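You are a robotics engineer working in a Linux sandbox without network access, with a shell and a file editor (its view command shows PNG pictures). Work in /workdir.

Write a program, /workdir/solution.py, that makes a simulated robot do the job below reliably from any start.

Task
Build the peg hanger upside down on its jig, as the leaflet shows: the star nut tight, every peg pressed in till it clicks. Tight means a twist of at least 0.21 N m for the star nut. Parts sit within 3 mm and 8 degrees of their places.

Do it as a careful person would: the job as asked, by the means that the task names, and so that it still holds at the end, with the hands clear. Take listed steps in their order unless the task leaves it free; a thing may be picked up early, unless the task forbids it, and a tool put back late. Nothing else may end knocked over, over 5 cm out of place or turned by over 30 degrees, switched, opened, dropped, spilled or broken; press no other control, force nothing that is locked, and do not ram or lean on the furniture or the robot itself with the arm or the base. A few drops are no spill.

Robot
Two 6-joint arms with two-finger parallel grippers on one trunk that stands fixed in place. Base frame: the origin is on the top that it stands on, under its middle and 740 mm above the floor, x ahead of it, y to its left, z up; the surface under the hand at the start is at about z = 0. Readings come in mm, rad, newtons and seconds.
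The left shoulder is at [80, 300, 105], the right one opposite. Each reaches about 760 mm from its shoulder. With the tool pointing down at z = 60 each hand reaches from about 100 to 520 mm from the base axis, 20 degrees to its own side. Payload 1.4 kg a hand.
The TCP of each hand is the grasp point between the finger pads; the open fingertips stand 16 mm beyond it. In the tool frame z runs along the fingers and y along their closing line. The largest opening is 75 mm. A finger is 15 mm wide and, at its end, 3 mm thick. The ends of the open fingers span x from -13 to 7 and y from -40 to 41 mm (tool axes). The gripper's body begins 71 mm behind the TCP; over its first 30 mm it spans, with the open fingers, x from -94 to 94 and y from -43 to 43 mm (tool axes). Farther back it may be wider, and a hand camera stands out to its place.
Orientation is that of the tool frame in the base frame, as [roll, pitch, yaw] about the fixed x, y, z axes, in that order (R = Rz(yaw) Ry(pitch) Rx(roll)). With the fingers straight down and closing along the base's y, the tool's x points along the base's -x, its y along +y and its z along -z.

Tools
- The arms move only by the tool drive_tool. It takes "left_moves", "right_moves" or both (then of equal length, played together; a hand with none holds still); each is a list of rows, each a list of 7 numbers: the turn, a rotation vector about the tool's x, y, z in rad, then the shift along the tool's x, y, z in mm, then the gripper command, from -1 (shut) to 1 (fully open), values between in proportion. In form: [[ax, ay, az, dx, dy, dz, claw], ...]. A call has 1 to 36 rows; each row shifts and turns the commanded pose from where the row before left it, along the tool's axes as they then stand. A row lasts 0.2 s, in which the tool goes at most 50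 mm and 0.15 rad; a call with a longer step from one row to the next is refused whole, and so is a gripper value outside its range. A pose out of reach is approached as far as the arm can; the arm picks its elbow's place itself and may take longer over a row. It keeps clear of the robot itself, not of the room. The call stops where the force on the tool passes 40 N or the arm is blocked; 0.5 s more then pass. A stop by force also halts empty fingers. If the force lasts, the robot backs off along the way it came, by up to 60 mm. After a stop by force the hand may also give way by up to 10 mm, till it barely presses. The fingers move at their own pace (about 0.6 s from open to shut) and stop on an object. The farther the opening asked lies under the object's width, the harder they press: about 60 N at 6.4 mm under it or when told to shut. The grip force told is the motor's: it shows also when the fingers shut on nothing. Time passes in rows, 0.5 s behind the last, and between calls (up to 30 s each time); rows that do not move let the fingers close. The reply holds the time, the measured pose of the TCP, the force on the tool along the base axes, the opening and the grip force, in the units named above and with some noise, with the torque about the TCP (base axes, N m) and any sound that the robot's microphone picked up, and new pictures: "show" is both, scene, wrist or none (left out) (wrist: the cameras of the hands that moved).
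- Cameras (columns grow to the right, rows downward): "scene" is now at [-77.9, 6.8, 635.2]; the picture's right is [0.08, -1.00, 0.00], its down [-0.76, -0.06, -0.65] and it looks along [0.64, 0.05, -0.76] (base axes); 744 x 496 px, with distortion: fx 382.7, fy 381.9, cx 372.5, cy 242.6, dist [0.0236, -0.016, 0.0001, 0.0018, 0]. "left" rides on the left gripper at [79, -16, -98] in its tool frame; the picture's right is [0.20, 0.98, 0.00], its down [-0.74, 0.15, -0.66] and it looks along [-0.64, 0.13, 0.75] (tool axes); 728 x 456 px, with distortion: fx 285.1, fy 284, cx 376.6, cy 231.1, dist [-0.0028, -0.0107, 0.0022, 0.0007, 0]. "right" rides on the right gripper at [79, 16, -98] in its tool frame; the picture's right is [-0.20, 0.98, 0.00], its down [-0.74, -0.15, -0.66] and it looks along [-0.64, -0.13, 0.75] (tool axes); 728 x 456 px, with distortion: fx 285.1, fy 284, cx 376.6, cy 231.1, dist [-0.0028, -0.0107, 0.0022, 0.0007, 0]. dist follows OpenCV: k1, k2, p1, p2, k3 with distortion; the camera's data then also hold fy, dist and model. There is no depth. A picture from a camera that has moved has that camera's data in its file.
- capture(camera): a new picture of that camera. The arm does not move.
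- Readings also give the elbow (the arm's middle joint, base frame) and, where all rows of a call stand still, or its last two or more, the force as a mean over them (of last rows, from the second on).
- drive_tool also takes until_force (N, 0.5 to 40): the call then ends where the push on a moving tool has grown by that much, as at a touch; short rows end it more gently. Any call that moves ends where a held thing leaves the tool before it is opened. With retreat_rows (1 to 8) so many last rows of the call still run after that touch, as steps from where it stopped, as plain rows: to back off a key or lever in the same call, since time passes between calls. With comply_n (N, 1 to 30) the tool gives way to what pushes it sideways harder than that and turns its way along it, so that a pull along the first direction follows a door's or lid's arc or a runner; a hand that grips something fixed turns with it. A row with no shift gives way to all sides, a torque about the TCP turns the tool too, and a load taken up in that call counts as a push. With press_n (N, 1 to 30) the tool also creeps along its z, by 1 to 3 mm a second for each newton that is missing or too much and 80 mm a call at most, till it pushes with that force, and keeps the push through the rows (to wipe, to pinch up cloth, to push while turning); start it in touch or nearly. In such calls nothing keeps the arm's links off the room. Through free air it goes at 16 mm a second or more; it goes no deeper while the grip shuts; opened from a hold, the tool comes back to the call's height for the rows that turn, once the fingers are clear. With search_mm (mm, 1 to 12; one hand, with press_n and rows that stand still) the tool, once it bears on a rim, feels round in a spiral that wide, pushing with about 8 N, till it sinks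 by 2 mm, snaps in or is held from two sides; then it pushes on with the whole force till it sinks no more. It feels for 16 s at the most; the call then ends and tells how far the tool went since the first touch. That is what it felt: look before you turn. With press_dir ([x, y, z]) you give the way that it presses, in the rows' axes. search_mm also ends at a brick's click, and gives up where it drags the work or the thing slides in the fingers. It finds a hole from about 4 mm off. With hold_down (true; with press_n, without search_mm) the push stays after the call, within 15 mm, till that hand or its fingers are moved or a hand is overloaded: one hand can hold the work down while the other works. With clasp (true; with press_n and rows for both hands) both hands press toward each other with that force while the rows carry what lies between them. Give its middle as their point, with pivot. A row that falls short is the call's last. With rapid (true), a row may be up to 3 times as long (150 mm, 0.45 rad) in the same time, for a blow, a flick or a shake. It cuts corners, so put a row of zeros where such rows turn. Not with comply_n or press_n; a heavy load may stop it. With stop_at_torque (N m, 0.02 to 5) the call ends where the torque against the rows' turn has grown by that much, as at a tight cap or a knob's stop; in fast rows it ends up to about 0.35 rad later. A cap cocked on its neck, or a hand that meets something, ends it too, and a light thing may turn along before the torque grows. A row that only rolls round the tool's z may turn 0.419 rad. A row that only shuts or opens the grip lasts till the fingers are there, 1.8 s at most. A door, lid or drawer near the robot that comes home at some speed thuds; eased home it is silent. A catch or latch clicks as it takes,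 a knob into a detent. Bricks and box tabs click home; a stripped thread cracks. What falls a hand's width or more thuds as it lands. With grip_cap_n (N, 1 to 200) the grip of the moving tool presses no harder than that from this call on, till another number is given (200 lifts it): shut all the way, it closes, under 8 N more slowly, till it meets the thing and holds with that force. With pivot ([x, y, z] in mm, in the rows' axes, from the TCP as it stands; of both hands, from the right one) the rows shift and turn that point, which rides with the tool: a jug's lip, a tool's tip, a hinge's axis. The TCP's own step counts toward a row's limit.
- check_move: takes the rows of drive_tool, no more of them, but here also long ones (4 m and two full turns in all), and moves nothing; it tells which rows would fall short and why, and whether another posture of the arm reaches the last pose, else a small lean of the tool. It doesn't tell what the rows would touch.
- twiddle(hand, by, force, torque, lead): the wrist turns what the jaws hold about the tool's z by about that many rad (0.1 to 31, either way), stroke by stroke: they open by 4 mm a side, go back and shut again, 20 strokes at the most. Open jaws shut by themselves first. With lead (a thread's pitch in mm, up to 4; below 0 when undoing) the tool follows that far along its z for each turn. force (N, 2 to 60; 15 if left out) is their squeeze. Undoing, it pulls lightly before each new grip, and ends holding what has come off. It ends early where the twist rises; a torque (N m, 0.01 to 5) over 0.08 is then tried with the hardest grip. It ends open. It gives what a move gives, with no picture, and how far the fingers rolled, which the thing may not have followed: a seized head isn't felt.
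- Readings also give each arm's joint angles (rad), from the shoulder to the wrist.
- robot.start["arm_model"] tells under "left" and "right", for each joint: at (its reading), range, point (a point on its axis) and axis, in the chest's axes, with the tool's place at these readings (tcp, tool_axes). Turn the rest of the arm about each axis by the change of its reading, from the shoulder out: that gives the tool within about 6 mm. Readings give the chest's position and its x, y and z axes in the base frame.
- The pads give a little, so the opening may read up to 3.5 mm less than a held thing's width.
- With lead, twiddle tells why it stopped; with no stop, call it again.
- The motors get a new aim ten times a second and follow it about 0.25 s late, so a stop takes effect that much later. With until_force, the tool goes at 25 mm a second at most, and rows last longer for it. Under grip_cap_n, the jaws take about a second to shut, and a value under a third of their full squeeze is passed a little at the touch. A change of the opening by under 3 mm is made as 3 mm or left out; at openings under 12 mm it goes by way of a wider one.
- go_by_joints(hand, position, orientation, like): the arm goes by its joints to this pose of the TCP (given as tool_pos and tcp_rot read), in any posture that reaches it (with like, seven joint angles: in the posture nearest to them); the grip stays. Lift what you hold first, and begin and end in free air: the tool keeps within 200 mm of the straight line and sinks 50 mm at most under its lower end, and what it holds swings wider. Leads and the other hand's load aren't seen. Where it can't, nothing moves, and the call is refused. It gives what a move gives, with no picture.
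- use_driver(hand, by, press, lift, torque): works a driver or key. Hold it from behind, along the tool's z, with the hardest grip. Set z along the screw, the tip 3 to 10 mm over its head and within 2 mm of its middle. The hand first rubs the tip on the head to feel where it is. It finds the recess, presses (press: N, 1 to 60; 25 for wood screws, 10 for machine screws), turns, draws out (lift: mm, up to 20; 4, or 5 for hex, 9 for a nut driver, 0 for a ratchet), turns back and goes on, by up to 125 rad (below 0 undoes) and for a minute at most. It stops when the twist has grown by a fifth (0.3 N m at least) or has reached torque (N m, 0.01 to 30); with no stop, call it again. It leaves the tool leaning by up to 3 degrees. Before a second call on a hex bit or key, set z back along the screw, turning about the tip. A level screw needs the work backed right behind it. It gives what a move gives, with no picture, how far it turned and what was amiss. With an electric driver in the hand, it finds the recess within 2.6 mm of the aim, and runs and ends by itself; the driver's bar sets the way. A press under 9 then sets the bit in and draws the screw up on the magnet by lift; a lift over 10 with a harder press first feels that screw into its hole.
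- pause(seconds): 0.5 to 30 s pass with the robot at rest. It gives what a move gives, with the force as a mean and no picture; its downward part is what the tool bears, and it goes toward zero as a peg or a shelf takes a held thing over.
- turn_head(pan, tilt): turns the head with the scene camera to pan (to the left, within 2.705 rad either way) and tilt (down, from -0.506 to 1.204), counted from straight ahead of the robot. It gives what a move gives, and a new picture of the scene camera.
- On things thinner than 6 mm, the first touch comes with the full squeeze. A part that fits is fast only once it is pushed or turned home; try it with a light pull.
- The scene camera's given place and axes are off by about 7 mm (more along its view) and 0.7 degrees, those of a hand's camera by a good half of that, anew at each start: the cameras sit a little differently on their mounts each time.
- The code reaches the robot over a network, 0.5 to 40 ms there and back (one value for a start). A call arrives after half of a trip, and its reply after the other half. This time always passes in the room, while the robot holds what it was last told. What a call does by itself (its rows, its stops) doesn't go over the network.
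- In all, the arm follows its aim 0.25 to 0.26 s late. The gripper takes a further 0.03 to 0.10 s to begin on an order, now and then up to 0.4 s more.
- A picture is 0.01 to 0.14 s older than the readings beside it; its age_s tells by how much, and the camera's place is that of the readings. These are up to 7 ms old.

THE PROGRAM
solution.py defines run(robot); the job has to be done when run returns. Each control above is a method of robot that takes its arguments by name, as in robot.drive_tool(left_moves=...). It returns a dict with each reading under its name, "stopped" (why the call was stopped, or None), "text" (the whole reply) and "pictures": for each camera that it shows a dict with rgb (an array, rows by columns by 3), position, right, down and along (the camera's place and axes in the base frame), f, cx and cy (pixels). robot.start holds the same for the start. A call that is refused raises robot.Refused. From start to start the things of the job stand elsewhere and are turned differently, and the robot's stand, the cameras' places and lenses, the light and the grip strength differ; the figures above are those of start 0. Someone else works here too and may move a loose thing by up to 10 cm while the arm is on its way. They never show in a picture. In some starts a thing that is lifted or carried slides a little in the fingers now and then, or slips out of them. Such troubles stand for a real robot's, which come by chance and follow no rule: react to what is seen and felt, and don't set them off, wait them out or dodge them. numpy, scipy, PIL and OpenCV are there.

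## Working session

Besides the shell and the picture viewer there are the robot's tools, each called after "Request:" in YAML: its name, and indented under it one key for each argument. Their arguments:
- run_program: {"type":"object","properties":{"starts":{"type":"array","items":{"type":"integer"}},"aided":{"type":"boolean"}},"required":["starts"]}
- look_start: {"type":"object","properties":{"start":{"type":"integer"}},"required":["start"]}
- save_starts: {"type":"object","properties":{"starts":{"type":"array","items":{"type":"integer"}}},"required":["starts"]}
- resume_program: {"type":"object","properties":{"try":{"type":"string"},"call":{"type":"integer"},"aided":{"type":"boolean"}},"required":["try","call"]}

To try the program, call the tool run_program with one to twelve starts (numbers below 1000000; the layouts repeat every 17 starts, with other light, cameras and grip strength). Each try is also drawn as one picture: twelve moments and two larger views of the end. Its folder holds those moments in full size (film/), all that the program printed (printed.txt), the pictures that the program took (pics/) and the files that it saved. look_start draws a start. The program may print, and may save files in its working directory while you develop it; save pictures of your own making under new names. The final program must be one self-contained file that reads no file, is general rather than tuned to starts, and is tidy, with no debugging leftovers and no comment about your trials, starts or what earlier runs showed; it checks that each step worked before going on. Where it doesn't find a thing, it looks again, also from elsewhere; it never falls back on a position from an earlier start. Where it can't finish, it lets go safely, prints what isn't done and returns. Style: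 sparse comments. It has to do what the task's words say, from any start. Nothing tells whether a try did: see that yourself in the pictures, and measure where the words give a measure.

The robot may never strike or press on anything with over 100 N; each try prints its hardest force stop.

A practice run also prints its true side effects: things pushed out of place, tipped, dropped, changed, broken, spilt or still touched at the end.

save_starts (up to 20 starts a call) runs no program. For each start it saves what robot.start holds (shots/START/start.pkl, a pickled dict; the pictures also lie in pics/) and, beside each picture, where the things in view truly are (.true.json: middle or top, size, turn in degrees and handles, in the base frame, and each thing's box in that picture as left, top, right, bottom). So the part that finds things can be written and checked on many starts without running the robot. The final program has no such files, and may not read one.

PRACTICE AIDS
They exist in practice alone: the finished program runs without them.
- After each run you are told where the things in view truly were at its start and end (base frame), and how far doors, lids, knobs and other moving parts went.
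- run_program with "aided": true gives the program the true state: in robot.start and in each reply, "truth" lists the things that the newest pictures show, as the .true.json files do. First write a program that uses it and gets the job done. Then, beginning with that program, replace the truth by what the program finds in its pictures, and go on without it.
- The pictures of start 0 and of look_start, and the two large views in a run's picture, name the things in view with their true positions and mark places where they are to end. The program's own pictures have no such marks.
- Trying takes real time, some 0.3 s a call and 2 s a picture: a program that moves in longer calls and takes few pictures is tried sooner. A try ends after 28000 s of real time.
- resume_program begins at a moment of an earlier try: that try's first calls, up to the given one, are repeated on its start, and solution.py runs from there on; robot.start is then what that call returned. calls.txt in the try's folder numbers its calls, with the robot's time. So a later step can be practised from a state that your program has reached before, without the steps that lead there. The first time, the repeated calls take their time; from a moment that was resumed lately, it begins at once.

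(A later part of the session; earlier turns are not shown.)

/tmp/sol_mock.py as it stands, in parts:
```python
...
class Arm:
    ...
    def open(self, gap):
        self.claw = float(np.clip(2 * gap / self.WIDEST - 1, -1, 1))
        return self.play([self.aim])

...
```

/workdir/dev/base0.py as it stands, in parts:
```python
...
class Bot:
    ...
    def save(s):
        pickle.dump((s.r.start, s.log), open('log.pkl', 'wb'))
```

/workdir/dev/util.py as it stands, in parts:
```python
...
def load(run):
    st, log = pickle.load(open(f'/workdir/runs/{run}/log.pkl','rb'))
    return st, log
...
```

Request:
run_program:
  starts: [1003,1006,1008,1011,1014,1018,1019,2007,3011,4016,5005,6013]

```text
start 1003: the program ran to its end; ended at 1411 s after 1318 calls; force stops 0; side effects: none; picture: runs/052_start1003/film.png
truly, at the start (base frame, mm): hanger arm middle [262.0, 235.0, 9.0], turned 8.0 degrees; hanger arm middle [332.0, 318.0, 9.0], turned 25.0 degrees; hanger arm middle [323.0, 397.0, 9.0], turned -178.0 degrees; hanger arm middle [254.0, 465.0, 9.0], turned -10.0 degrees; lock disc middle [459.0, 315.0, 9.0], turned -89.0 degrees; large yellow peg middle [167.0, -239.0, 43.0], turned -92.0 degrees; small red peg middle [169.0, -187.0, 34.0], turned -92.0 degrees; large yellow peg middle [221.0, -189.0, 43.0], turned -92.0 degrees; small red peg middle [165.0, -290.0, 34.0], turned -92.0 degrees; large yellow peg middle [273.0, -191.0, 43.0], turned -92.0 degrees; small red peg middle [219.0, -241.0, 34.0], turned -92.0 degrees; large yellow peg middle [269.0, -295.0, 43.0], turned -92.0 degrees; small red peg middle [271.0, -243.0, 34.0], turned -92.0 degrees; star nut middle [405.0, -138.0, 17.0], turned -66.0 degrees;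 green peg middle [217.0, -293.0, 39.0], turned -92.0 degrees; peg stand middle [219.0, -241.0, 8.0], turned -92.0 degrees
truly, at the end (base frame, mm): hanger arm middle [257.0, -13.0, 102.0], turned -135.0 degrees; hanger arm middle [383.0, 113.0, 102.0], turned 45.0 degrees; hanger arm middle [257.0, 114.0, 102.0], turned 135.0 degrees; hanger arm middle [383.0, -12.0, 102.0], turned -45.0 degrees; lock disc middle [320.0, 50.0, 116.0], turned -117.0 degrees; large yellow peg middle [256.0, 114.0, 139.0], turned -44.0 degrees; small red peg middle [214.0, 157.0, 131.0], turned -44.0 degrees; large yellow peg middle [383.0, -13.0, 139.0], turned -45.0 degrees; small red peg middle [426.0, 156.0, 131.0], turned 44.0 degrees; large yellow peg middle [384.0, 114.0, 139.0], turned -136.0 degrees; small red peg middle [214.0, -56.0, 131.0], turned -134.0 degrees; large yellow peg middle [257.0, -14.0, 139.0], turned -135.0 degrees; small red peg middle [426.0, -55.0, 131.0], turned -45.0 degrees; star nut middle [320.0, 50.0, 141.0], turned -133.0 degrees; green peg middle [320.0, 51.0, 182.0], turned -134.0 degrees; peg stand middle [220.0, -238.0, 8.0], turned -92.0 degrees
Trying again: the red peg does not go into the stand
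Trying again: the red peg does not go into the stand
The peg hanger is built.

start 1006: the program ran to its end; ended at 1110 s after 943 calls; force stops 0; side effects: none; picture: runs/052_start1006/film.png
truly, at the start (base frame, mm): hanger arm middle [319.0, -109.0, 9.0], turned 2.0 degrees; hanger arm middle [334.0, 24.0, 9.0], turned -1.0 degrees; hanger arm middle [334.0, 79.0, 9.0], turned 178.0 degrees; hanger arm middle [308.0, 180.0, 9.0], turned 0.0 degrees; lock disc middle [460.0, -62.0, 9.0], turned -110.0 degrees; large yellow peg middle [253.0, -540.0, 43.0], turned -80.0 degrees; small red peg middle [243.0, -489.0, 34.0], turned -80.0 degrees; large yellow peg middle [295.0, -479.0, 43.0], turned -80.0 degrees; small red peg middle [262.0, -591.0, 34.0], turned -80.0 degrees; large yellow peg middle [346.0, -470.0, 43.0], turned -80.0 degrees; small red peg middle [304.0, -530.0, 34.0], turned -80.0 degrees; large yellow peg middle [364.0, -572.0, 43.0], turned -80.0 degrees; small red peg middle [355.0, -521.0, 34.0], turned -80.0 degrees; star nut middle [491.0, -453.0, 17.0], turned -107.0 degrees; green peg middle [313.0, -582.0, 39.0], turned -80.0 degrees; peg stand middle [304.0, -530.0, 8.0], turned -80.0 degrees
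truly, at the end (base frame, mm): hanger arm middle [258.0, -313.0, 102.0], turned -135.0 degrees; hanger arm middle [383.0, -313.0, 102.0], turned -45.0 degrees; hanger arm middle [258.0, -187.0, 102.0], turned 134.0 degrees; hanger arm middle [384.0, -187.0, 102.0], turned 45.0 degrees; lock disc middle [321.0, -249.0, 116.0], turned -147.0 degrees; large yellow peg middle [384.0, -186.0, 139.0], turned 46.0 degrees; small red peg middle [216.0, -143.0, 131.0], turned -45.0 degrees; large yellow peg middle [257.0, -313.0, 139.0], turned -135.0 degrees; small red peg middle [427.0, -144.0, 131.0], turned 45.0 degrees; large yellow peg middle [258.0, -186.0, 139.0], turned -46.0 degrees; small red peg middle [215.0, -356.0, 130.0], turned -134.0 degrees; large yellow peg middle [384.0, -314.0, 139.0], turned -46.0 degrees; small red peg middle [426.0, -356.0, 131.0], turned -45.0 degrees; star nut middle [320.0, -250.0, 141.0], turned -151.0 degrees; green peg middle [320.0, -250.0, 182.0], turned -44.0 degrees; hanger hub middle [320.0, -250.0, 72.0], turned -44.0 degrees
Trying again: the lock disc is not where it was
The peg hanger is built.

start 1008: the program ran to its end; ended at 1079 s after 896 calls; force stops 0; side effects: none; picture: runs/052_start1008/film.png
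truly, at the start (base frame, mm): hanger arm middle [208.0, 150.0, 9.0], turned 3.0 degrees; hanger arm middle [216.0, 213.0, 9.0], turned -3.0 degrees; hanger arm middle [319.0, 277.0, 9.0], turned 174.0 degrees; hanger arm middle [338.0, 383.0, 9.0], turned 0.0 degrees; lock disc middle [454.0, 196.0, 9.0], turned -90.0 degrees; large yellow peg middle [250.0, -336.0, 43.0], turned -72.0 degrees; small red peg middle [234.0, -286.0, 34.0], turned -72.0 degrees; large yellow peg middle [284.0, -271.0, 43.0], turned -72.0 degrees; small red peg middle [265.0, -385.0, 34.0], turned -72.0 degrees; large yellow peg middle [333.0, -255.0, 43.0], turned -72.0 degrees; small red peg middle [299.0, -320.0, 34.0], turned -72.0 degrees; large yellow peg middle [365.0, -354.0, 43.0], turned -72.0 degrees; small red peg middle [349.0, -305.0, 34.0], turned -72.0 degrees; star nut middle [459.0, -256.0, 17.0], turned -108.0 degrees; green peg middle [315.0, -370.0, 39.0], turned -72.0 degrees; peg stand middle [299.0, -320.0, 8.0], turned -72.0 degrees
truly, at the end (base frame, mm): hanger arm middle [381.0, 14.0, 102.0], turned 46.0 degrees; hanger arm middle [256.0, -112.0, 102.0], turned -135.0 degrees; hanger arm middle [256.0, 13.0, 102.0], turned 135.0 degrees; hanger arm middle [382.0, -113.0, 102.0], turned -45.0 degrees; lock disc middle [319.0, -50.0, 116.0], turned -137.0 degrees; large yellow peg middle [256.0, -113.0, 139.0], turned 45.0 degrees; small red peg middle [213.0, -155.0, 130.0], turned 45.0 degrees; large yellow peg middle [255.0, 14.0, 139.0], turned -45.0 degrees; small red peg middle [424.0, 57.0, 131.0], turned 46.0 degrees; large yellow peg middle [383.0, -113.0, 139.0], turned -45.0 degrees; small red peg middle [213.0, 56.0, 131.0], turned -44.0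 degrees; large yellow peg middle [382.0, 15.0, 139.0], turned 45.0 degrees; small red peg middle [425.0, -156.0, 131.0], turned -45.0 degrees; star nut middle [320.0, -49.0, 141.0], turned -155.0 degrees; green peg middle [320.0, -49.0, 182.0], turned -44.0 degrees; peg stand middle [299.0, -320.0, 8.0], turned -73.0 degrees
Trying again: the hanger arm is not where it was
The peg hanger is built.

start 1011: the program ran to its end; ended at 1178 s after 1054 calls; force stops 0; side effects: none; picture: runs/052_start1011/film.png
truly, at the start (base frame, mm): hanger arm middle [311.0, 229.0, 9.0], turned -11.0 degrees; hanger arm middle [397.0, 297.0, 9.0], turned 0.0 degrees; hanger arm middle [221.0, 354.0, 9.0], turned 153.0 degrees; hanger arm middle [312.0, 477.0, 9.0], turned -21.0 degrees; lock disc middle [542.0, 284.0, 9.0], turned -115.0 degrees; large yellow peg middle [182.0, -275.0, 43.0], turned -103.0 degrees; small red peg middle [194.0, -225.0, 34.0], turned -103.0 degrees; large yellow peg middle [245.0, -237.0, 43.0], turned -103.0 degrees; small red peg middle [171.0, -326.0, 34.0], turned -103.0 degrees; large yellow peg middle [296.0, -248.0, 43.0], turned -103.0 degrees; small red peg middle [233.0, -287.0, 34.0], turned -103.0 degrees; large yellow peg middle [272.0, -350.0, 43.0], turned -103.0 degrees; small red peg middle [284.0, -299.0, 34.0], turned -103.0 degrees; star nut middle [465.0, -114.0, 17.0], turned -110.0 degrees; green peg middle [221.0, -338.0, 39.0], turned -103.0 degrees; peg stand middle [233.0, -287.0, 8.0], turned -103.0 degrees
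truly, at the end (base frame, mm): hanger arm middle [384.0, -13.0, 102.0], turned -45.0 degrees; hanger arm middle [384.0, 112.0, 102.0], turned 44.0 degrees; hanger arm middle [258.0, 113.0, 102.0], turned 135.0 degrees; hanger arm middle [258.0, -13.0, 102.0], turned -136.0 degrees; lock disc middle [321.0, 49.0, 116.0], turned -177.0 degrees; large yellow peg middle [257.0, -13.0, 139.0], turned -135.0 degrees; small red peg middle [427.0, -56.0, 131.0], turned -45.0 degrees; large yellow peg middle [385.0, 113.0, 139.0], turned -138.0 degrees; small red peg middle [428.0, 154.0, 130.0], turned 44.0 degrees; large yellow peg middle [257.0, 114.0, 139.0], turned -46.0 degrees; small red peg middle [214.0, -55.0, 131.0], turned -135.0 degrees; large yellow peg middle [384.0, -13.0, 139.0], turned -45.0 degrees; small red peg middle [215.0, 157.0, 130.0], turned -45.0 degrees; star nut middle [321.0, 50.0, 141.0], turned -133.0 degrees; green peg middle [321.0, 51.0, 182.0], turned -135.0 degrees; peg stand middle [233.0, -288.0, 8.0], turned -103.0 degrees
The peg hanger is built.

start 1014: the program ran to its end; ended at 1287 s after 1165 calls; force stops 0; side effects: none; picture: runs/052_start1014/film.png
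truly, at the start (base frame, mm): hanger arm middle [326.0, 223.0, 9.0], turned -9.0 degrees; hanger arm middle [306.0, 289.0, 9.0], turned -11.0 degrees; hanger arm middle [215.0, 372.0, 9.0], turned -156.0 degrees; hanger arm middle [427.0, 439.0, 9.0], turned -14.0 degrees; lock disc middle [476.0, 241.0, 9.0], turned -97.0 degrees; large yellow peg middle [188.0, -249.0, 43.0], turned -127.0 degrees; small red peg middle [220.0, -208.0, 34.0], turned -127.0 degrees; large yellow peg middle [261.0, -239.0, 43.0], turned -127.0 degrees; small red peg middle [157.0, -291.0, 34.0], turned -127.0 degrees; large yellow peg middle [303.0, -271.0, 43.0], turned -127.0 degrees; small red peg middle [230.0, -281.0, 34.0], turned -127.0 degrees; large yellow peg middle [240.0, -354.0, 43.0], turned -127.0 degrees; small red peg middle [271.0, -312.0, 34.0], turned -127.0 degrees; star nut middle [442.0, -276.0, 17.0], turned -97.0 degrees; green peg middle [199.0, -322.0, 39.0], turned -127.0 degrees; peg stand middle [230.0, -281.0, 8.0], turned -127.0 degrees
truly, at the end (base frame, mm): hanger arm middle [383.0, -12.0, 102.0], turned -45.0 degrees; hanger arm middle [383.0, 114.0, 102.0], turned 45.0 degrees; hanger arm middle [258.0, 115.0, 102.0], turned 134.0 degrees; hanger arm middle [257.0, -12.0, 102.0], turned -135.0 degrees; lock disc middle [320.0, 51.0, 116.0], turned -158.0 degrees; large yellow peg middle [383.0, 115.0, 139.0], turned -135.0 degrees; small red peg middle [426.0, 157.0, 130.0], turned -135.0 degrees; large yellow peg middle [257.0, 115.0, 139.0], turned -46.0 degrees; small red peg middle [215.0, 158.0, 130.0], turned -45.0 degrees; large yellow peg middle [383.0, -13.0, 139.0], turned -46.0 degrees; small red peg middle [426.0, -55.0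, 131.0], turned -45.0 degrees; large yellow peg middle [256.0, -13.0, 139.0], turned -135.0 degrees; small red peg middle [214.0, -55.0, 131.0], turned -135.0 degrees; star nut middle [320.0, 51.0, 141.0], turned -73.0 degrees; green peg middle [321.0, 51.0, 182.0], turned -135.0 degrees; peg stand middle [230.0, -280.0, 8.0], turned -128.0 degrees
Trying again: the hanger arm is not where it was
Trying again: the hanger arm slipped out of the left hand
The peg hanger is built.

start 1018: the program ran to its end; ended at 1331 s after 1173 calls; force stops 0; side effects: none; picture: runs/052_start1018/film.png
truly, at the start (base frame, mm): hanger arm middle [523.0, 191.0, 9.0], turned -44.0 degrees; hanger arm middle [377.0, 271.0, 9.0], turned -39.0 degrees; hanger arm middle [636.0, 281.0, 9.0], turned 136.0 degrees; hanger arm middle [563.0, 241.0, 9.0], turned -39.0 degrees; lock disc middle [674.0, 125.0, 9.0], turned -131.0 degrees; large yellow peg middle [125.0, -61.0, 43.0], turned -102.0 degrees; small red peg middle [136.0, -10.0, 34.0], turned -102.0 degrees; large yellow peg middle [187.0, -20.0, 43.0], turned -102.0 degrees; small red peg middle [115.0, -112.0, 34.0], turned -102.0 degrees; large yellow peg middle [238.0, -31.0, 43.0], turned -102.0 degrees; small red peg middle [176.0, -71.0, 34.0], turned -102.0 degrees; large yellow peg middle [217.0, -133.0, 43.0], turned -102.0 degrees; small red peg middle [227.0, -82.0, 34.0], turned -102.0 degrees; star nut middle [257.0, -214.0, 17.0], turned -144.0 degrees; green peg middle [166.0, -122.0, 39.0], turned -102.0 degrees; hanger hub middle [332.0, 92.0, 72.0], turned -90.0 degrees
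truly, at the end (base frame, mm): hanger arm middle [332.0, 2.0, 102.0], turned -90.0 degrees; hanger arm middle [332.0, 180.0, 102.0], turned 90.0 degrees; hanger arm middle [243.0, 92.0, 102.0], turned 180.0 degrees; hanger arm middle [421.0, 91.0, 102.0], turned 0.0 degrees; lock disc middle [332.0, 92.0, 116.0], turned -143.0 degrees; large yellow peg middle [422.0, 91.0, 139.0], turned 1.0 degrees; small red peg middle [482.0, 91.0, 130.0], turned 1.0 degrees; large yellow peg middle [332.0, 181.0, 139.0], turned -90.0 degrees; small red peg middle [332.0, -59.0, 131.0], turned 89.0 degrees; large yellow peg middle [332.0, 1.0, 139.0], turned -91.0 degrees; small red peg middle [332.0, 241.0, 131.0], turned -90.0 degrees; large yellow peg middle [242.0, 92.0, 139.0], turned 0.0 degrees; small red peg middle [182.0, 92.0, 131.0], turned -180.0 degrees; star nut middle [332.0, 91.0, 141.0], turned 162.0 degrees; green peg middle [332.0, 91.0, 182.0], turned -89.0 degrees; hanger hub middle [332.0, 91.0, 72.0], turned -90.0 degrees
Trying again: the hanger arm is not where it was
Trying again: the hanger arm slipped out of the left hand
Trying again: the hanger arm slipped out of the left hand
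Trying again: the hanger arm slipped out of the left hand
Trying again: out of the left arm's reach
The peg hanger is built.

start 1019: the program ran to its end; ended at 1328 s after 1106 calls; force stops 0; side effects: none; picture: runs/052_start1019/film.png
truly, at the start (base frame, mm): hanger arm middle [481.0, 301.0, 9.0], turned -68.0 degrees; hanger arm middle [542.0, 402.0, 9.0], turned -70.0 degrees; hanger arm middle [618.0, 433.0, 9.0], turned 140.0 degrees; hanger arm middle [687.0, 460.0, 9.0], turned -32.0 degrees; lock disc middle [739.0, 201.0, 9.0], turned -132.0 degrees; large yellow peg middle [186.0, 49.0, 43.0], turned -115.0 degrees; small red peg middle [208.0, 96.0, 34.0], turned -115.0 degrees; large yellow peg middle [255.0, 74.0, 43.0], turned -115.0 degrees; small red peg middle [164.0, 2.0, 34.0], turned -115.0 degrees; large yellow peg middle [302.0, 52.0, 43.0], turned -115.0 degrees; small red peg middle [233.0, 27.0, 34.0], turned -115.0 degrees; large yellow peg middle [258.0, -42.0, 43.0], turned -115.0 degrees; small red peg middle [280.0, 5.0, 34.0], turned -115.0 degrees; star nut middle [379.0, -105.0, 17.0], turned -131.0 degrees; green peg middle [211.0, -20.0, 39.0], turned -115.0 degrees; leaflet middle [579.0, -139.0, 133.0], turned -132.0 degrees
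truly, at the end (base frame, mm): hanger arm middle [404.0, 74.0, 102.0], turned -90.0 degrees; hanger arm middle [493.0, 163.0, 102.0], turned -1.0 degrees; hanger arm middle [315.0, 164.0, 102.0], turned 179.0 degrees; hanger arm middle [404.0, 252.0, 102.0], turned 89.0 degrees; lock disc middle [404.0, 163.0, 116.0], turned -145.0 degrees; large yellow peg middle [314.0, 164.0, 139.0], turned 180.0 degrees; small red peg middle [403.0, 13.0, 131.0], turned -90.0 degrees; large yellow peg middle [494.0, 163.0, 139.0], turned 179.0 degrees; small red peg middle [554.0, 162.0, 131.0], turned 0.0 degrees; large yellow peg middle [404.0, 253.0, 139.0], turned 89.0 degrees; small red peg middle [405.0, 313.0, 131.0], turned -90.0 degrees; large yellow peg middle [404.0, 73.0, 139.0], turned -90.0 degrees; star nut middle [404.0, 163.0, 141.0], turned -165.0 degrees; green peg middle [404.0, 163.0, 182.0], turned -90.0 degrees; hanger hub middle [404.0, 163.0, 72.0], turned -90.0 degrees; peg stand middle [235.0, 29.0, 8.0], turned -115.0 degrees
Trying again: the star nut is not where it was
The peg hanger is built.

start 2007: the program ran to its end; ended at 1164 s after 1039 calls; force stops 0; side effects: none; picture: runs/052_start2007/film.png
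truly, at the start (base frame, mm): hanger arm middle [280.0, 257.0, 9.0], turned -30.0 degrees; hanger arm middle [345.0, 337.0, 9.0], turned 10.0 degrees; hanger arm middle [333.0, 390.0, 9.0], turned 175.0 degrees; hanger arm middle [392.0, 463.0, 9.0], turned -14.0 degrees; lock disc middle [567.0, 253.0, 9.0], turned -100.0 degrees; large yellow peg middle [229.0, -221.0, 43.0], turned -102.0 degrees; small red peg middle [240.0, -170.0, 34.0], turned -102.0 degrees; large yellow peg middle [290.0, -181.0, 43.0], turned -102.0 degrees; small red peg middle [218.0, -272.0, 34.0], turned -102.0 degrees; large yellow peg middle [341.0, -192.0, 43.0], turned -102.0 degrees; small red peg middle [280.0, -232.0, 34.0], turned -102.0 degrees; large yellow peg middle [320.0, -293.0, 43.0], turned -102.0 degrees; small red peg middle [331.0, -243.0, 34.0], turned -102.0 degrees; star nut middle [413.0, -256.0, 17.0], turned -87.0 degrees; green peg middle [269.0, -283.0, 39.0], turned -102.0 degrees; peg stand middle [280.0, -232.0, 8.0], turned -102.0 degrees
truly, at the end (base frame, mm): hanger arm middle [258.0, -14.0, 102.0], turned -135.0 degrees; hanger arm middle [384.0, 111.0, 102.0], turned 44.0 degrees; hanger arm middle [258.0, 113.0, 102.0], turned 134.0 degrees; hanger arm middle [382.0, -14.0, 102.0], turned -45.0 degrees; lock disc middle [321.0, 50.0, 116.0], turned -115.0 degrees; large yellow peg middle [383.0, -15.0, 139.0], turned -45.0 degrees; small red peg middle [428.0, 153.0, 131.0], turned -136.0 degrees; large yellow peg middle [257.0, -14.0, 139.0], turned -134.0 degrees; small red peg middle [215.0, -57.0, 131.0], turned -134.0 degrees; large yellow peg middle [385.0, 112.0, 139.0], turned -136.0 degrees; small red peg middle [425.0, -57.0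, 131.0], turned -45.0 degrees; large yellow peg middle [257.0, 113.0, 139.0], turned -46.0 degrees; small red peg middle [215.0, 156.0, 130.0], turned -45.0 degrees; star nut middle [320.0, 49.0, 141.0], turned -77.0 degrees; green peg middle [320.0, 50.0, 182.0], turned -45.0 degrees; peg stand middle [278.0, -232.0, 8.0], turned -102.0 degrees
Trying again: the lock disc is not where it was
The peg hanger is built.

start 3011: the program ran to its end; ended at 1163 s after 996 calls; force stops 0; side effects: none; picture: runs/052_start3011/film.png
truly, at the start (base frame, mm): hanger arm middle [422.0, 352.0, 9.0], turned 6.0 degrees; hanger arm middle [261.0, 424.0, 9.0], turned -1.0 degrees; hanger arm middle [223.0, 468.0, 9.0], turned -178.0 degrees; hanger arm middle [307.0, 577.0, 9.0], turned 27.0 degrees; lock disc middle [475.0, 436.0, 9.0], turned -106.0 degrees; large yellow peg middle [163.0, -115.0, 43.0], turned -111.0 degrees; small red peg middle [182.0, -67.0, 34.0], turned -111.0 degrees; large yellow peg middle [230.0, -85.0, 43.0], turned -111.0 degrees; small red peg middle [144.0, -164.0, 34.0], turned -111.0 degrees; large yellow peg middle [279.0, -104.0, 43.0], turned -111.0 degrees; small red peg middle [212.0, -134.0, 34.0], turned -111.0 degrees; large yellow peg middle [241.0, -201.0, 43.0], turned -111.0 degrees; small red peg middle [260.0, -152.0, 34.0], turned -111.0 degrees; star nut middle [492.0, -132.0, 17.0], turned -81.0 degrees; green peg middle [193.0, -182.0, 39.0], turned -111.0 degrees; hanger hub middle [320.0, 150.0, 72.0], turned -45.0 degrees
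truly, at the end (base frame, mm): hanger arm middle [384.0, 87.0, 102.0], turned -45.0 degrees; hanger arm middle [384.0, 212.0, 102.0], turned 45.0 degrees; hanger arm middle [259.0, 213.0, 102.0], turned 134.0 degrees; hanger arm middle [258.0, 88.0, 102.0], turned -136.0 degrees; lock disc middle [321.0, 150.0, 116.0], turned -166.0 degrees; large yellow peg middle [258.0, 214.0, 139.0], turned -45.0 degrees; small red peg middle [427.0, 255.0, 131.0], turned -136.0 degrees; large yellow peg middle [257.0, 87.0, 139.0], turned -135.0 degrees; small red peg middle [216.0, 256.0, 131.0], turned -45.0 degrees; large yellow peg middle [384.0, 213.0, 139.0], turned -136.0 degrees; small red peg middle [214.0, 45.0, 131.0], turned -136.0 degrees; large yellow peg middle [384.0, 86.0, 139.0], turned -44.0 degrees; small red peg middle [427.0, 44.0, 130.0], turned -45.0 degrees; star nut middle [321.0, 150.0, 141.0], turned -91.0 degrees; green peg middle [321.0, 150.0, 182.0], turned -136.0 degrees; hanger hub middle [321.0, 150.0, 72.0], turned -46.0 degrees
The peg hanger is built.

start 4016: the program ran to its end; ended at 1064 s after 912 calls; force stops 0; side effects: none; picture: runs/052_start4016/film.png
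truly, at the start (base frame, mm): hanger arm middle [276.0, 231.0, 9.0], turned -4.0 degrees; hanger arm middle [271.0, 300.0, 9.0], turned 26.0 degrees; hanger arm middle [311.0, 391.0, 9.0], turned -170.0 degrees; hanger arm middle [303.0, 484.0, 9.0], turned 23.0 degrees; lock disc middle [466.0, 240.0, 9.0], turned -64.0 degrees; large yellow peg middle [169.0, -272.0, 43.0], turned -72.0 degrees; small red peg middle [153.0, -222.0, 34.0], turned -72.0 degrees; large yellow peg middle [203.0, -207.0, 43.0], turned -72.0 degrees; small red peg middle [185.0, -321.0, 34.0], turned -72.0 degrees; large yellow peg middle [253.0, -191.0, 43.0], turned -72.0 degrees; small red peg middle [219.0, -256.0, 34.0], turned -72.0 degrees; large yellow peg middle [284.0, -290.0, 43.0], turned -72.0 degrees; small red peg middle [268.0, -240.0, 34.0], turned -72.0 degrees; star nut middle [418.0, -255.0, 17.0], turned -73.0 degrees; green peg middle [234.0, -306.0, 39.0], turned -72.0 degrees; peg stand middle [219.0, -256.0, 8.0], turned -72.0 degrees
truly, at the end (base frame, mm): hanger arm middle [258.0, -13.0, 102.0], turned -135.0 degrees; hanger arm middle [383.0, 114.0, 102.0], turned 45.0 degrees; hanger arm middle [257.0, 113.0, 102.0], turned 135.0 degrees; hanger arm middle [383.0, -12.0, 102.0], turned -45.0 degrees; lock disc middle [321.0, 51.0, 116.0], turned -39.0 degrees; large yellow peg middle [384.0, -12.0, 139.0], turned -47.0 degrees; small red peg middle [214.0, 155.0, 131.0], turned -45.0 degrees; large yellow peg middle [257.0, -13.0, 139.0], turned -134.0 degrees; small red peg middle [215.0, -56.0, 130.0], turned 45.0 degrees; large yellow peg middle [256.0, 113.0, 139.0], turned -44.0 degrees; small red peg middle [426.0, 158.0, 131.0], turned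 45.0 degrees; large yellow peg middle [384.0, 115.0, 139.0], turned 45.0 degrees; small red peg middle [426.0, -55.0, 131.0], turned -45.0 degrees; star nut middle [320.0, 51.0, 141.0], turned -53.0 degrees; green peg middle [320.0, 51.0, 182.0], turned 46.0 degrees; peg stand middle [218.0, -255.0, 8.0], turned -73.0 degrees
The peg hanger is built.

start 5005: the program ran to its end; ended at 1080 s after 926 calls; force stops 0; side effects: none; picture: runs/052_start5005/film.png
truly, at the start (base frame, mm): hanger arm middle [216.0, 136.0, 9.0], turned -3.0 degrees; hanger arm middle [248.0, 187.0, 9.0], turned -9.0 degrees; hanger arm middle [364.0, 300.0, 9.0], turned -177.0 degrees; hanger arm middle [356.0, 367.0, 9.0], turned 13.0 degrees; lock disc middle [469.0, 203.0, 9.0], turned -119.0 degrees; large yellow peg middle [267.0, -288.0, 43.0], turned -111.0 degrees; small red peg middle [286.0, -240.0, 34.0], turned -111.0 degrees; large yellow peg middle [335.0, -259.0, 43.0], turned -111.0 degrees; small red peg middle [248.0, -337.0, 34.0], turned -111.0 degrees; large yellow peg middle [383.0, -277.0, 43.0], turned -111.0 degrees; small red peg middle [316.0, -307.0, 34.0], turned -111.0 degrees; large yellow peg middle [345.0, -374.0, 43.0], turned -111.0 degrees; small red peg middle [364.0, -326.0, 34.0], turned -111.0 degrees; star nut middle [498.0, -335.0, 17.0], turned -64.0 degrees; green peg middle [297.0, -356.0, 39.0], turned -111.0 degrees; peg stand middle [316.0, -307.0, 8.0], turned -111.0 degrees
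truly, at the end (base frame, mm): hanger arm middle [383.0, 14.0, 102.0], turned 45.0 degrees; hanger arm middle [258.0, -112.0, 102.0], turned -135.0 degrees; hanger arm middle [257.0, 13.0, 102.0], turned 135.0 degrees; hanger arm middle [384.0, -112.0, 102.0], turned -45.0 degrees; lock disc middle [321.0, -50.0, 116.0], turned -148.0 degrees; large yellow peg middle [257.0, -113.0, 139.0], turned -136.0 degrees; small red peg middle [426.0, 58.0, 131.0], turned -135.0 degrees; large yellow peg middle [383.0, 15.0, 139.0], turned -134.0 degrees; small red peg middle [214.0, -155.0, 131.0], turned -135.0 degrees; large yellow peg middle [385.0, -113.0, 139.0], turned -44.0 degrees; small red peg middle [214.0, 57.0, 131.0], turned -45.0 degrees; large yellow peg middle [257.0, 14.0, 139.0], turned -45.0 degrees; small red peg middle [428.0, -155.0, 131.0], turned -44.0 degrees; star nut middle [320.0, -49.0, 141.0], turned -47.0 degrees; green peg middle [320.0, -49.0, 182.0], turned -44.0 degrees; peg stand middle [317.0, -307.0, 8.0], turned -111.0 degrees
Trying again: the hanger arm is not where it was
The peg hanger is built.

start 6013: the program ran to its end; ended at 1181 s after 1045 calls; force stops 0; side effects: none; picture: runs/052_start6013/film.png
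truly, at the start (base frame, mm): hanger arm middle [207.0, 128.0, 9.0], turned -27.0 degrees; hanger arm middle [333.0, 216.0, 9.0], turned 1.0 degrees; hanger arm middle [396.0, 273.0, 9.0], turned -175.0 degrees; hanger arm middle [427.0, 346.0, 9.0], turned 30.0 degrees; lock disc middle [492.0, 129.0, 9.0], turned -98.0 degrees; large yellow peg middle [271.0, -283.0, 43.0], turned -92.0 degrees; small red peg middle [273.0, -231.0, 34.0], turned -92.0 degrees; large yellow peg middle [325.0, -232.0, 43.0], turned -92.0 degrees; small red peg middle [270.0, -335.0, 34.0], turned -92.0 degrees; large yellow peg middle [377.0, -234.0, 43.0], turned -92.0 degrees; small red peg middle [323.0, -284.0, 34.0], turned -92.0 degrees; large yellow peg middle [374.0, -338.0, 43.0], turned -92.0 degrees; small red peg middle [375.0, -286.0, 34.0], turned -92.0 degrees; star nut middle [516.0, -292.0, 17.0], turned -53.0 degrees; green peg middle [322.0, -336.0, 39.0], turned -92.0 degrees; peg stand middle [323.0, -284.0, 8.0], turned -92.0 degrees
truly, at the end (base frame, mm): hanger arm middle [383.0, 13.0, 102.0], turned 45.0 degrees; hanger arm middle [257.0, -112.0, 102.0], turned -135.0 degrees; hanger arm middle [258.0, 14.0, 102.0], turned 135.0 degrees; hanger arm middle [383.0, -113.0, 102.0], turned -45.0 degrees; lock disc middle [320.0, -50.0, 116.0], turned -151.0 degrees; large yellow peg middle [257.0, -113.0, 139.0], turned -134.0 degrees; small red peg middle [427.0, 56.0, 130.0], turned -136.0 degrees; large yellow peg middle [384.0, 13.0, 139.0], turned -134.0 degrees; small red peg middle [215.0, -156.0, 131.0], turned 45.0 degrees; large yellow peg middle [383.0, -113.0, 139.0], turned -44.0 degrees; small red peg middle [215.0, 58.0, 131.0], turned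 -45.0 degrees; large yellow peg middle [258.0, 15.0, 139.0], turned -45.0 degrees; small red peg middle [426.0, -156.0, 131.0], turned -44.0 degrees; star nut middle [320.0, -49.0, 141.0], turned -52.0 degrees; green peg middle [320.0, -49.0, 182.0], turned -46.0 degrees; peg stand middle [323.0, -286.0, 8.0], turned -92.0 degrees
Trying again: the star nut is not where it was
The peg hanger is built.
```

```bash
cd /workdir && md5sum solution.py && wc -l solution.py && ls runs | tail -14 && ls runs/052_start1019 runs/052_start1019/pics | tail -30
```

```text
a3de3a98a13da446e24eb5c43ececdca  solution.py
2471 solution.py
051_start241
052_start1003
052_start1006
052_start1008
052_start1011
052_start1014
052_start1018
052_start1019
052_start2007
052_start3011
052_start4016
052_start5005
052_start6013
replay
896_left.json
896_left.png
898_left.json
898_left.png
911_left.json
911_left.png
913_left.json
913_left.png
918_left.json
918_left.png
925_left.json
925_left.png
929_left.json
929_left.png
952_left.json
952_left.png
954_left.json
954_left.png
962_left.json
962_left.png
964_left.json
964_left.png
969_left.json
969_left.png
975_left.json
975_left.png
983_left.json
983_left.png
988_left.json
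988_left.png
```

View /workdir/runs/052_start1019/film.png

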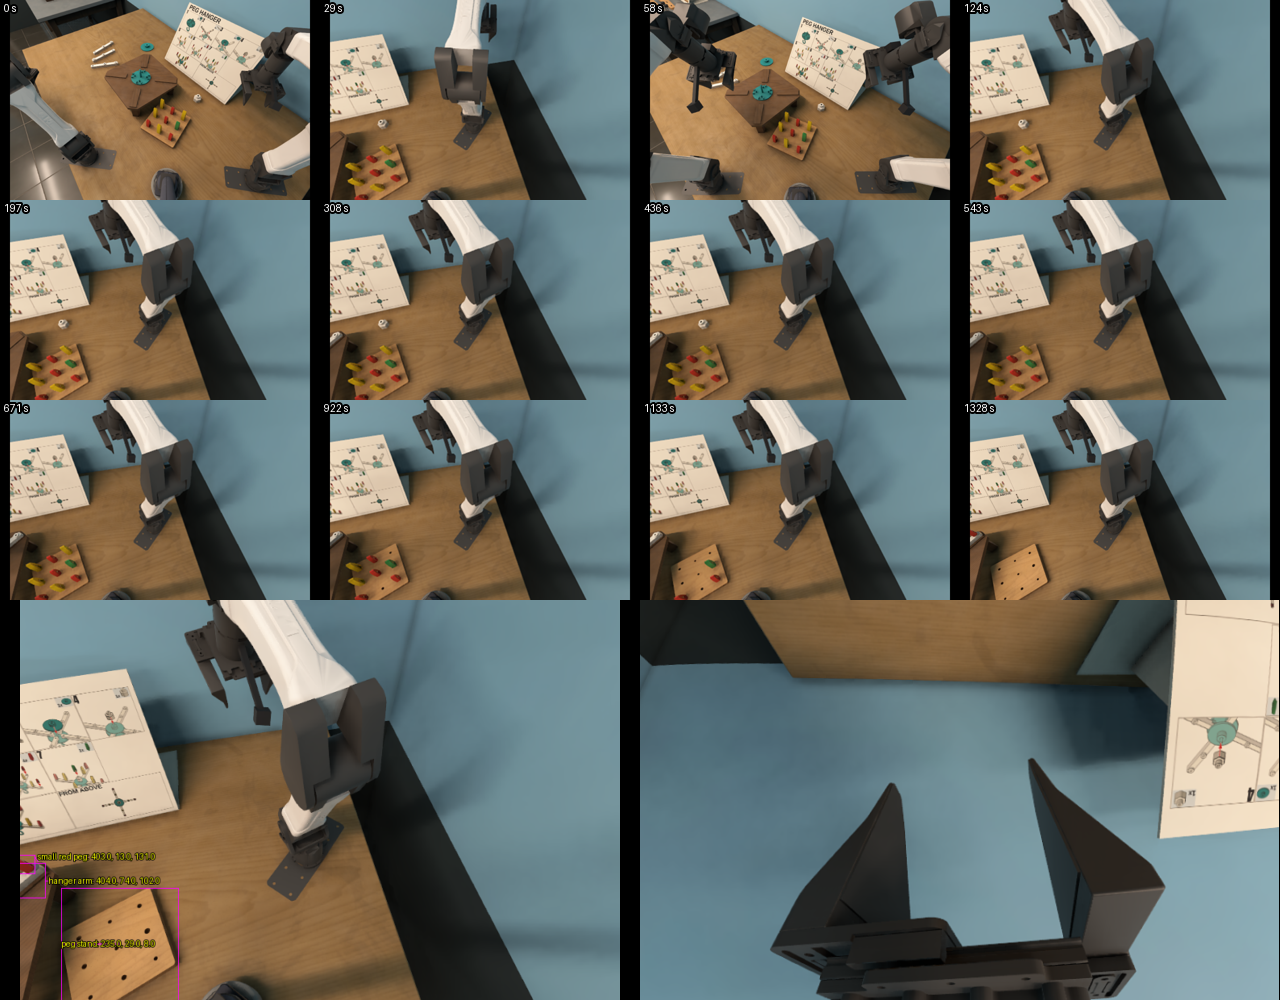

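```bash
cd /workdir && ls runs/052_start1019; cat runs/052_start1019/printed.txt; python3 - <<'E'
import glob,os,re
from PIL import Image, ImageDraw
fs=sorted(glob.glob('runs/052_start1019/pics/*.png'),key=lambda f:int(os.path.basename(f).split('_')[0]))
print([os.path.basename(f) for f in fs[-8:]])
sel=fs[-4:]
W=Image.new('RGB',(728*2,456*2))
for i,f in enumerate(sel):
    im=Image.open(f).convert('RGB').resize((728,456)); ImageDraw.Draw(im).text((4,4),os.path.basename(f),fill=(255,255,0))
    W.paste(im,((i%2)*728,(i//2)*456))
W.save('/tmp/end1019.png')
E
```

```text
calls.txt
film
film.png
pics
printed.txt
solution.py
Trying again: the star nut is not where it was
The peg hanger is built.
['1134_left.png', '1135_left.png', '1138_left.png', '1145_left.png', '1148_left.png', '1151_left.png', '1157_left.png', '1158_left.png']
```

View /tmp/end1019.png

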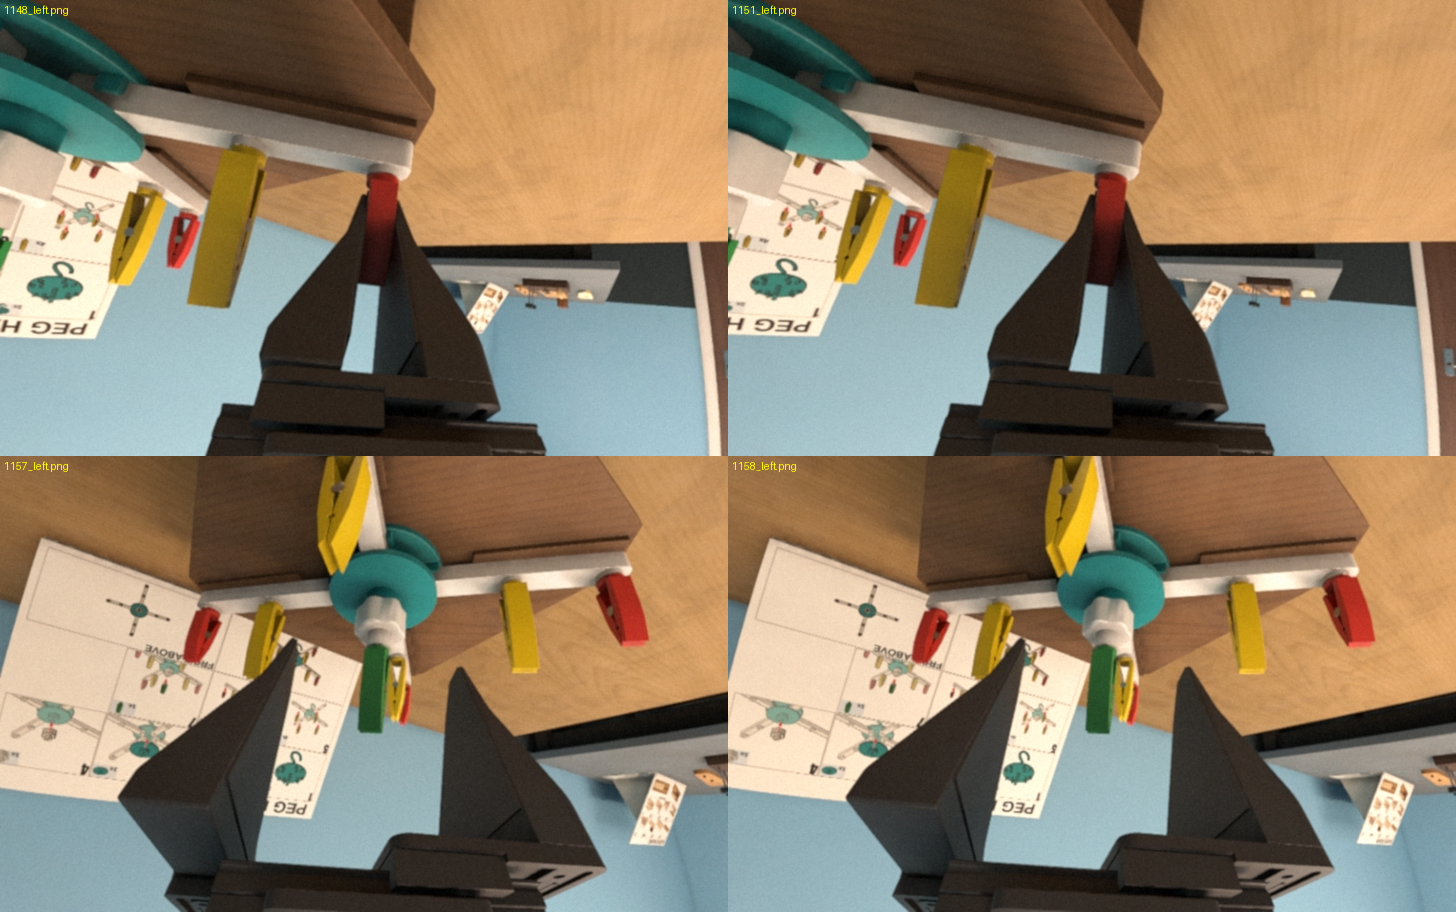

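```bash
cd /workdir && python3 - <<'E'
import glob,os,json
import numpy as np
from PIL import Image, ImageDraw
fs=sorted(glob.glob('runs/052_start1019/pics/*.png'),key=lambda f:int(os.path.basename(f).split('_')[0]))
P=np.array([254,164,125.])
out=[]
for f in fs[-70:]:
    j=f[:-4]+'.json'
    if not os.path.exists(j): continue
    d=json.load(open(j))
    if not out: print(list(d.keys()))
    try:
        pos=np.array(d['position']);r=np.array(d['right']);dn=np.array(d['down']);al=np.array(d['along'])
    except KeyError:
        print(d);break
    v=P-pos; z=v@al
    u=d['cx']+d['f']*(v@r)/z; w=d['cy']+d['f']*(v@dn)/z
    out.append((os.path.basename(f),np.round(pos).tolist(),round(z),round(u),round(w), bool(z>0 and 0<u<728 and 0<w<456)))
for o in out: print(o)
E
grep -ci -E "click|snap" runs/052_start1019/calls.txt; tail -5 runs/052_start1019/calls.txt | cut -c1-250
```

```text
['position', 'right', 'down', 'along', 'f', 'cx', 'cy', 'fy', 'dist', 'model', 'age_s']
('712_left.png', [79.0, 70.0, 168.0], 136, 673, 344, True)
('714_left.png', [295.0, 258.0, 262.0], 143, 261, 87, True)
('719_left.png', [297.0, 259.0, 229.0], 128, 247, 132, True)
('724_left.png', [291.0, 258.0, 225.0], 126, 257, 140, True)
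('727_left.png', [295.0, 258.0, 228.0], 126, 248, 133, True)
('748_left.png', [119.0, 41.0, 159.0], 159, 550, 247, True)
('750_left.png', [129.0, 105.0, 145.0], 100, 653, 256, True)
('758_left.png', [131.0, 100.0, 120.0], 97, 648, 335, True)
('760_left.png', [477.0, 286.0, 214.0], 102, -287, 27, False)
('765_left.png', [482.0, 284.0, 178.0], 102, -286, 79, False)
('771_left.png', [477.0, 282.0, 174.0], 101, -281, 101, False)
('775_left.png', [483.0, 280.0, 177.0], 98, -309, 80, False)
('797_left.png', [310.0, 108.0, 249.0], 71, 61, -177, False)
('799_left.png', [312.0, 108.0, 231.0], 62, 21, -178, False)
('808_left.png', [300.0, 104.0, 206.0], 39, -99, -361, False)
('810_left.png', [396.0, 194.0, 322.0], 155, 686, 67, True)
('815_left.png', [410.0, 195.0, 281.0], 129, 737, 48, False)
('823_left.png', [412.0, 199.0, 279.0], 123, 766, 45, False)
('827_left.png', [410.0, 196.0, 280.0], 128, 737, 50, False)
('849_left.png', [175.0, 29.0, 199.0], 66, 1062, 108, False)
('851_left.png', [176.0, 27.0, 175.0], 53, 1224, 196, False)
('859_left.png', [178.0, 30.0, 161.0], 41, 1427, 255, False)
('861_left.png', [236.0, 257.0, 255.0], 149, 381, 114, True)
('866_left.png', [239.0, 260.0, 223.0], 134, 381, 158, True)
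('871_left.png', [233.0, 258.0, 220.0], 132, 393, 163, True)
('874_left.png', [237.0, 257.0, 224.0], 133, 385, 159, True)
('896_left.png', [128.0, 51.0, 201.0], 108, 774, 228, False)
('898_left.png', [128.0, 51.0, 177.0], 95, 822, 289, False)
('911_left.png', [128.0, 52.0, 159.0], 87, 854, 342, False)
('913_left.png', [302.0, 300.0, 253.0], 13, -2325, -3210, False)
('918_left.png', [304.0, 304.0, 223.0], -2, 16670, 16690, False)
('925_left.png', [308.0, 299.0, 223.0], 0, -583011, -622362, False)
('929_left.png', [308.0, 304.0, 226.0], 2, -14168, -15381, False)
('952_left.png', [99.0, 125.0, 191.0], 148, 546, 260, True)
('954_left.png', [96.0, 118.0, 164.0], 140, 551, 308, True)
('962_left.png', [97.0, 122.0, 149.0], 130, 567, 343, True)
('964_left.png', [282.0, -5.0, 253.0], 41, 1680, -396, False)
('969_left.png', [291.0, -4.0, 225.0], 30, 2130, -480, False)
('975_left.png', [289.0, -8.0, 218.0], 24, 2551, -534, False)
('983_left.png', [290.0, -8.0, 217.0], 22, 2847, -635, False)
('988_left.png', [292.0, -2.0, 219.0], 24, 2561, -604, False)
('1007_left.png', [201.0, 105.0, 172.0], -58, 207, 542, False)
('1009_left.png', [195.0, 103.0, 146.0], -69, 213, 387, False)
('1018_left.png', [197.0, 102.0, 130.0], -73, 236, 323, False)
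('1020_left.png', [430.0, 148.0, 234.0], -137, 269, 537, False)
('1025_left.png', [437.0, 149.0, 204.0], -145, 281, 483, False)
('1032_left.png', [436.0, 145.0, 198.0], -147, 282, 467, False)
('1036_left.png', [436.0, 147.0, 202.0], -144, 282, 482, False)
('1053_left.png', [97.0, 1.0, 197.0], 117, 881, 261, False)
('1055_left.png', [98.0, 2.0, 178.0], 109, 905, 307, False)
('1063_left.png', [100.0, 5.0, 157.0], 97, 955, 360, False)
('1065_left.png', [290.0, 149.0, 298.0], 47, 622, -784, False)
('1070_left.png', [293.0, 149.0, 267.0], 32, 681, -1004, False)
('1076_left.png', [292.0, 143.0, 259.0], 27, 812, -1191, False)
('1080_left.png', [292.0, 148.0, 265.0], 30, 711, -1105, False)
('1091_left.png', [293.0, 149.0, 263.0], 28, 701, -1146, False)
('1113_left.png', [243.0, 202.0, 268.0], 71, 301, -285, False)
('1114_left.png', [243.0, 202.0, 268.0], 71, 302, -284, False)
('1117_left.png', [145.0, 152.0, 268.0], 168, 400, 125, True)
('1123_left.png', [145.0, 152.0, 212.0], 139, 391, 199, True)
('1126_left.png', [145.0, 149.0, 212.0], 139, 394, 200, True)
('1129_left.png', [145.0, 147.0, 212.0], 140, 396, 201, True)
('1134_left.png', [239.0, 202.0, 268.0], 74, 309, -257, False)
('1135_left.png', [239.0, 202.0, 268.0], 74, 308, -259, False)
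('1138_left.png', [281.0, 303.0, 228.0], -21, 1981, 1883, False)
('1145_left.png', [280.0, 306.0, 172.0], -30, 1643, 898, False)
('1148_left.png', [280.0, 304.0, 172.0], -30, 1588, 889, False)
('1151_left.png', [279.0, 303.0, 171.0], -31, 1539, 860, False)
('1157_left.png', [241.0, 205.0, 267.0], 74, 291, -261, False)
('1158_left.png', [240.0, 204.0, 267.0], 74, 293, -253, False)
0
1102 1322.3 s drive_tool
1103 1324.8 s drive_tool
1104 1324.8 s capture
1105 1325.1 s capture
1106 1328.4 s drive_tool
```

```bash
cd /workdir && python3 - <<'E'
from PIL import Image, ImageDraw
sel=['1117','1129']
W=Image.new('RGB',(728*2,456))
for i,n in enumerate(sel):
    im=Image.open(f'runs/052_start1019/pics/{n}_left.png').convert('RGB'); ImageDraw.Draw(im).text((4,4),n,fill=(255,255,0))
    W.paste(im,(i*728,0))
W.save('/tmp/end1019b.png')
E
cat runs/052_start1018/printed.txt; echo ---; cat runs/052_start1014/printed.txt; echo ---; cat runs/052_start2007/printed.txt
```

```text
Trying again: the hanger arm is not where it was
Trying again: the hanger arm slipped out of the left hand
Trying again: the hanger arm slipped out of the left hand
Trying again: the hanger arm slipped out of the left hand
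Trying again: out of the left arm's reach
The peg hanger is built.
---
Trying again: the hanger arm is not where it was
Trying again: the hanger arm slipped out of the left hand
The peg hanger is built.
---
Trying again: the lock disc is not where it was
The peg hanger is built.
```

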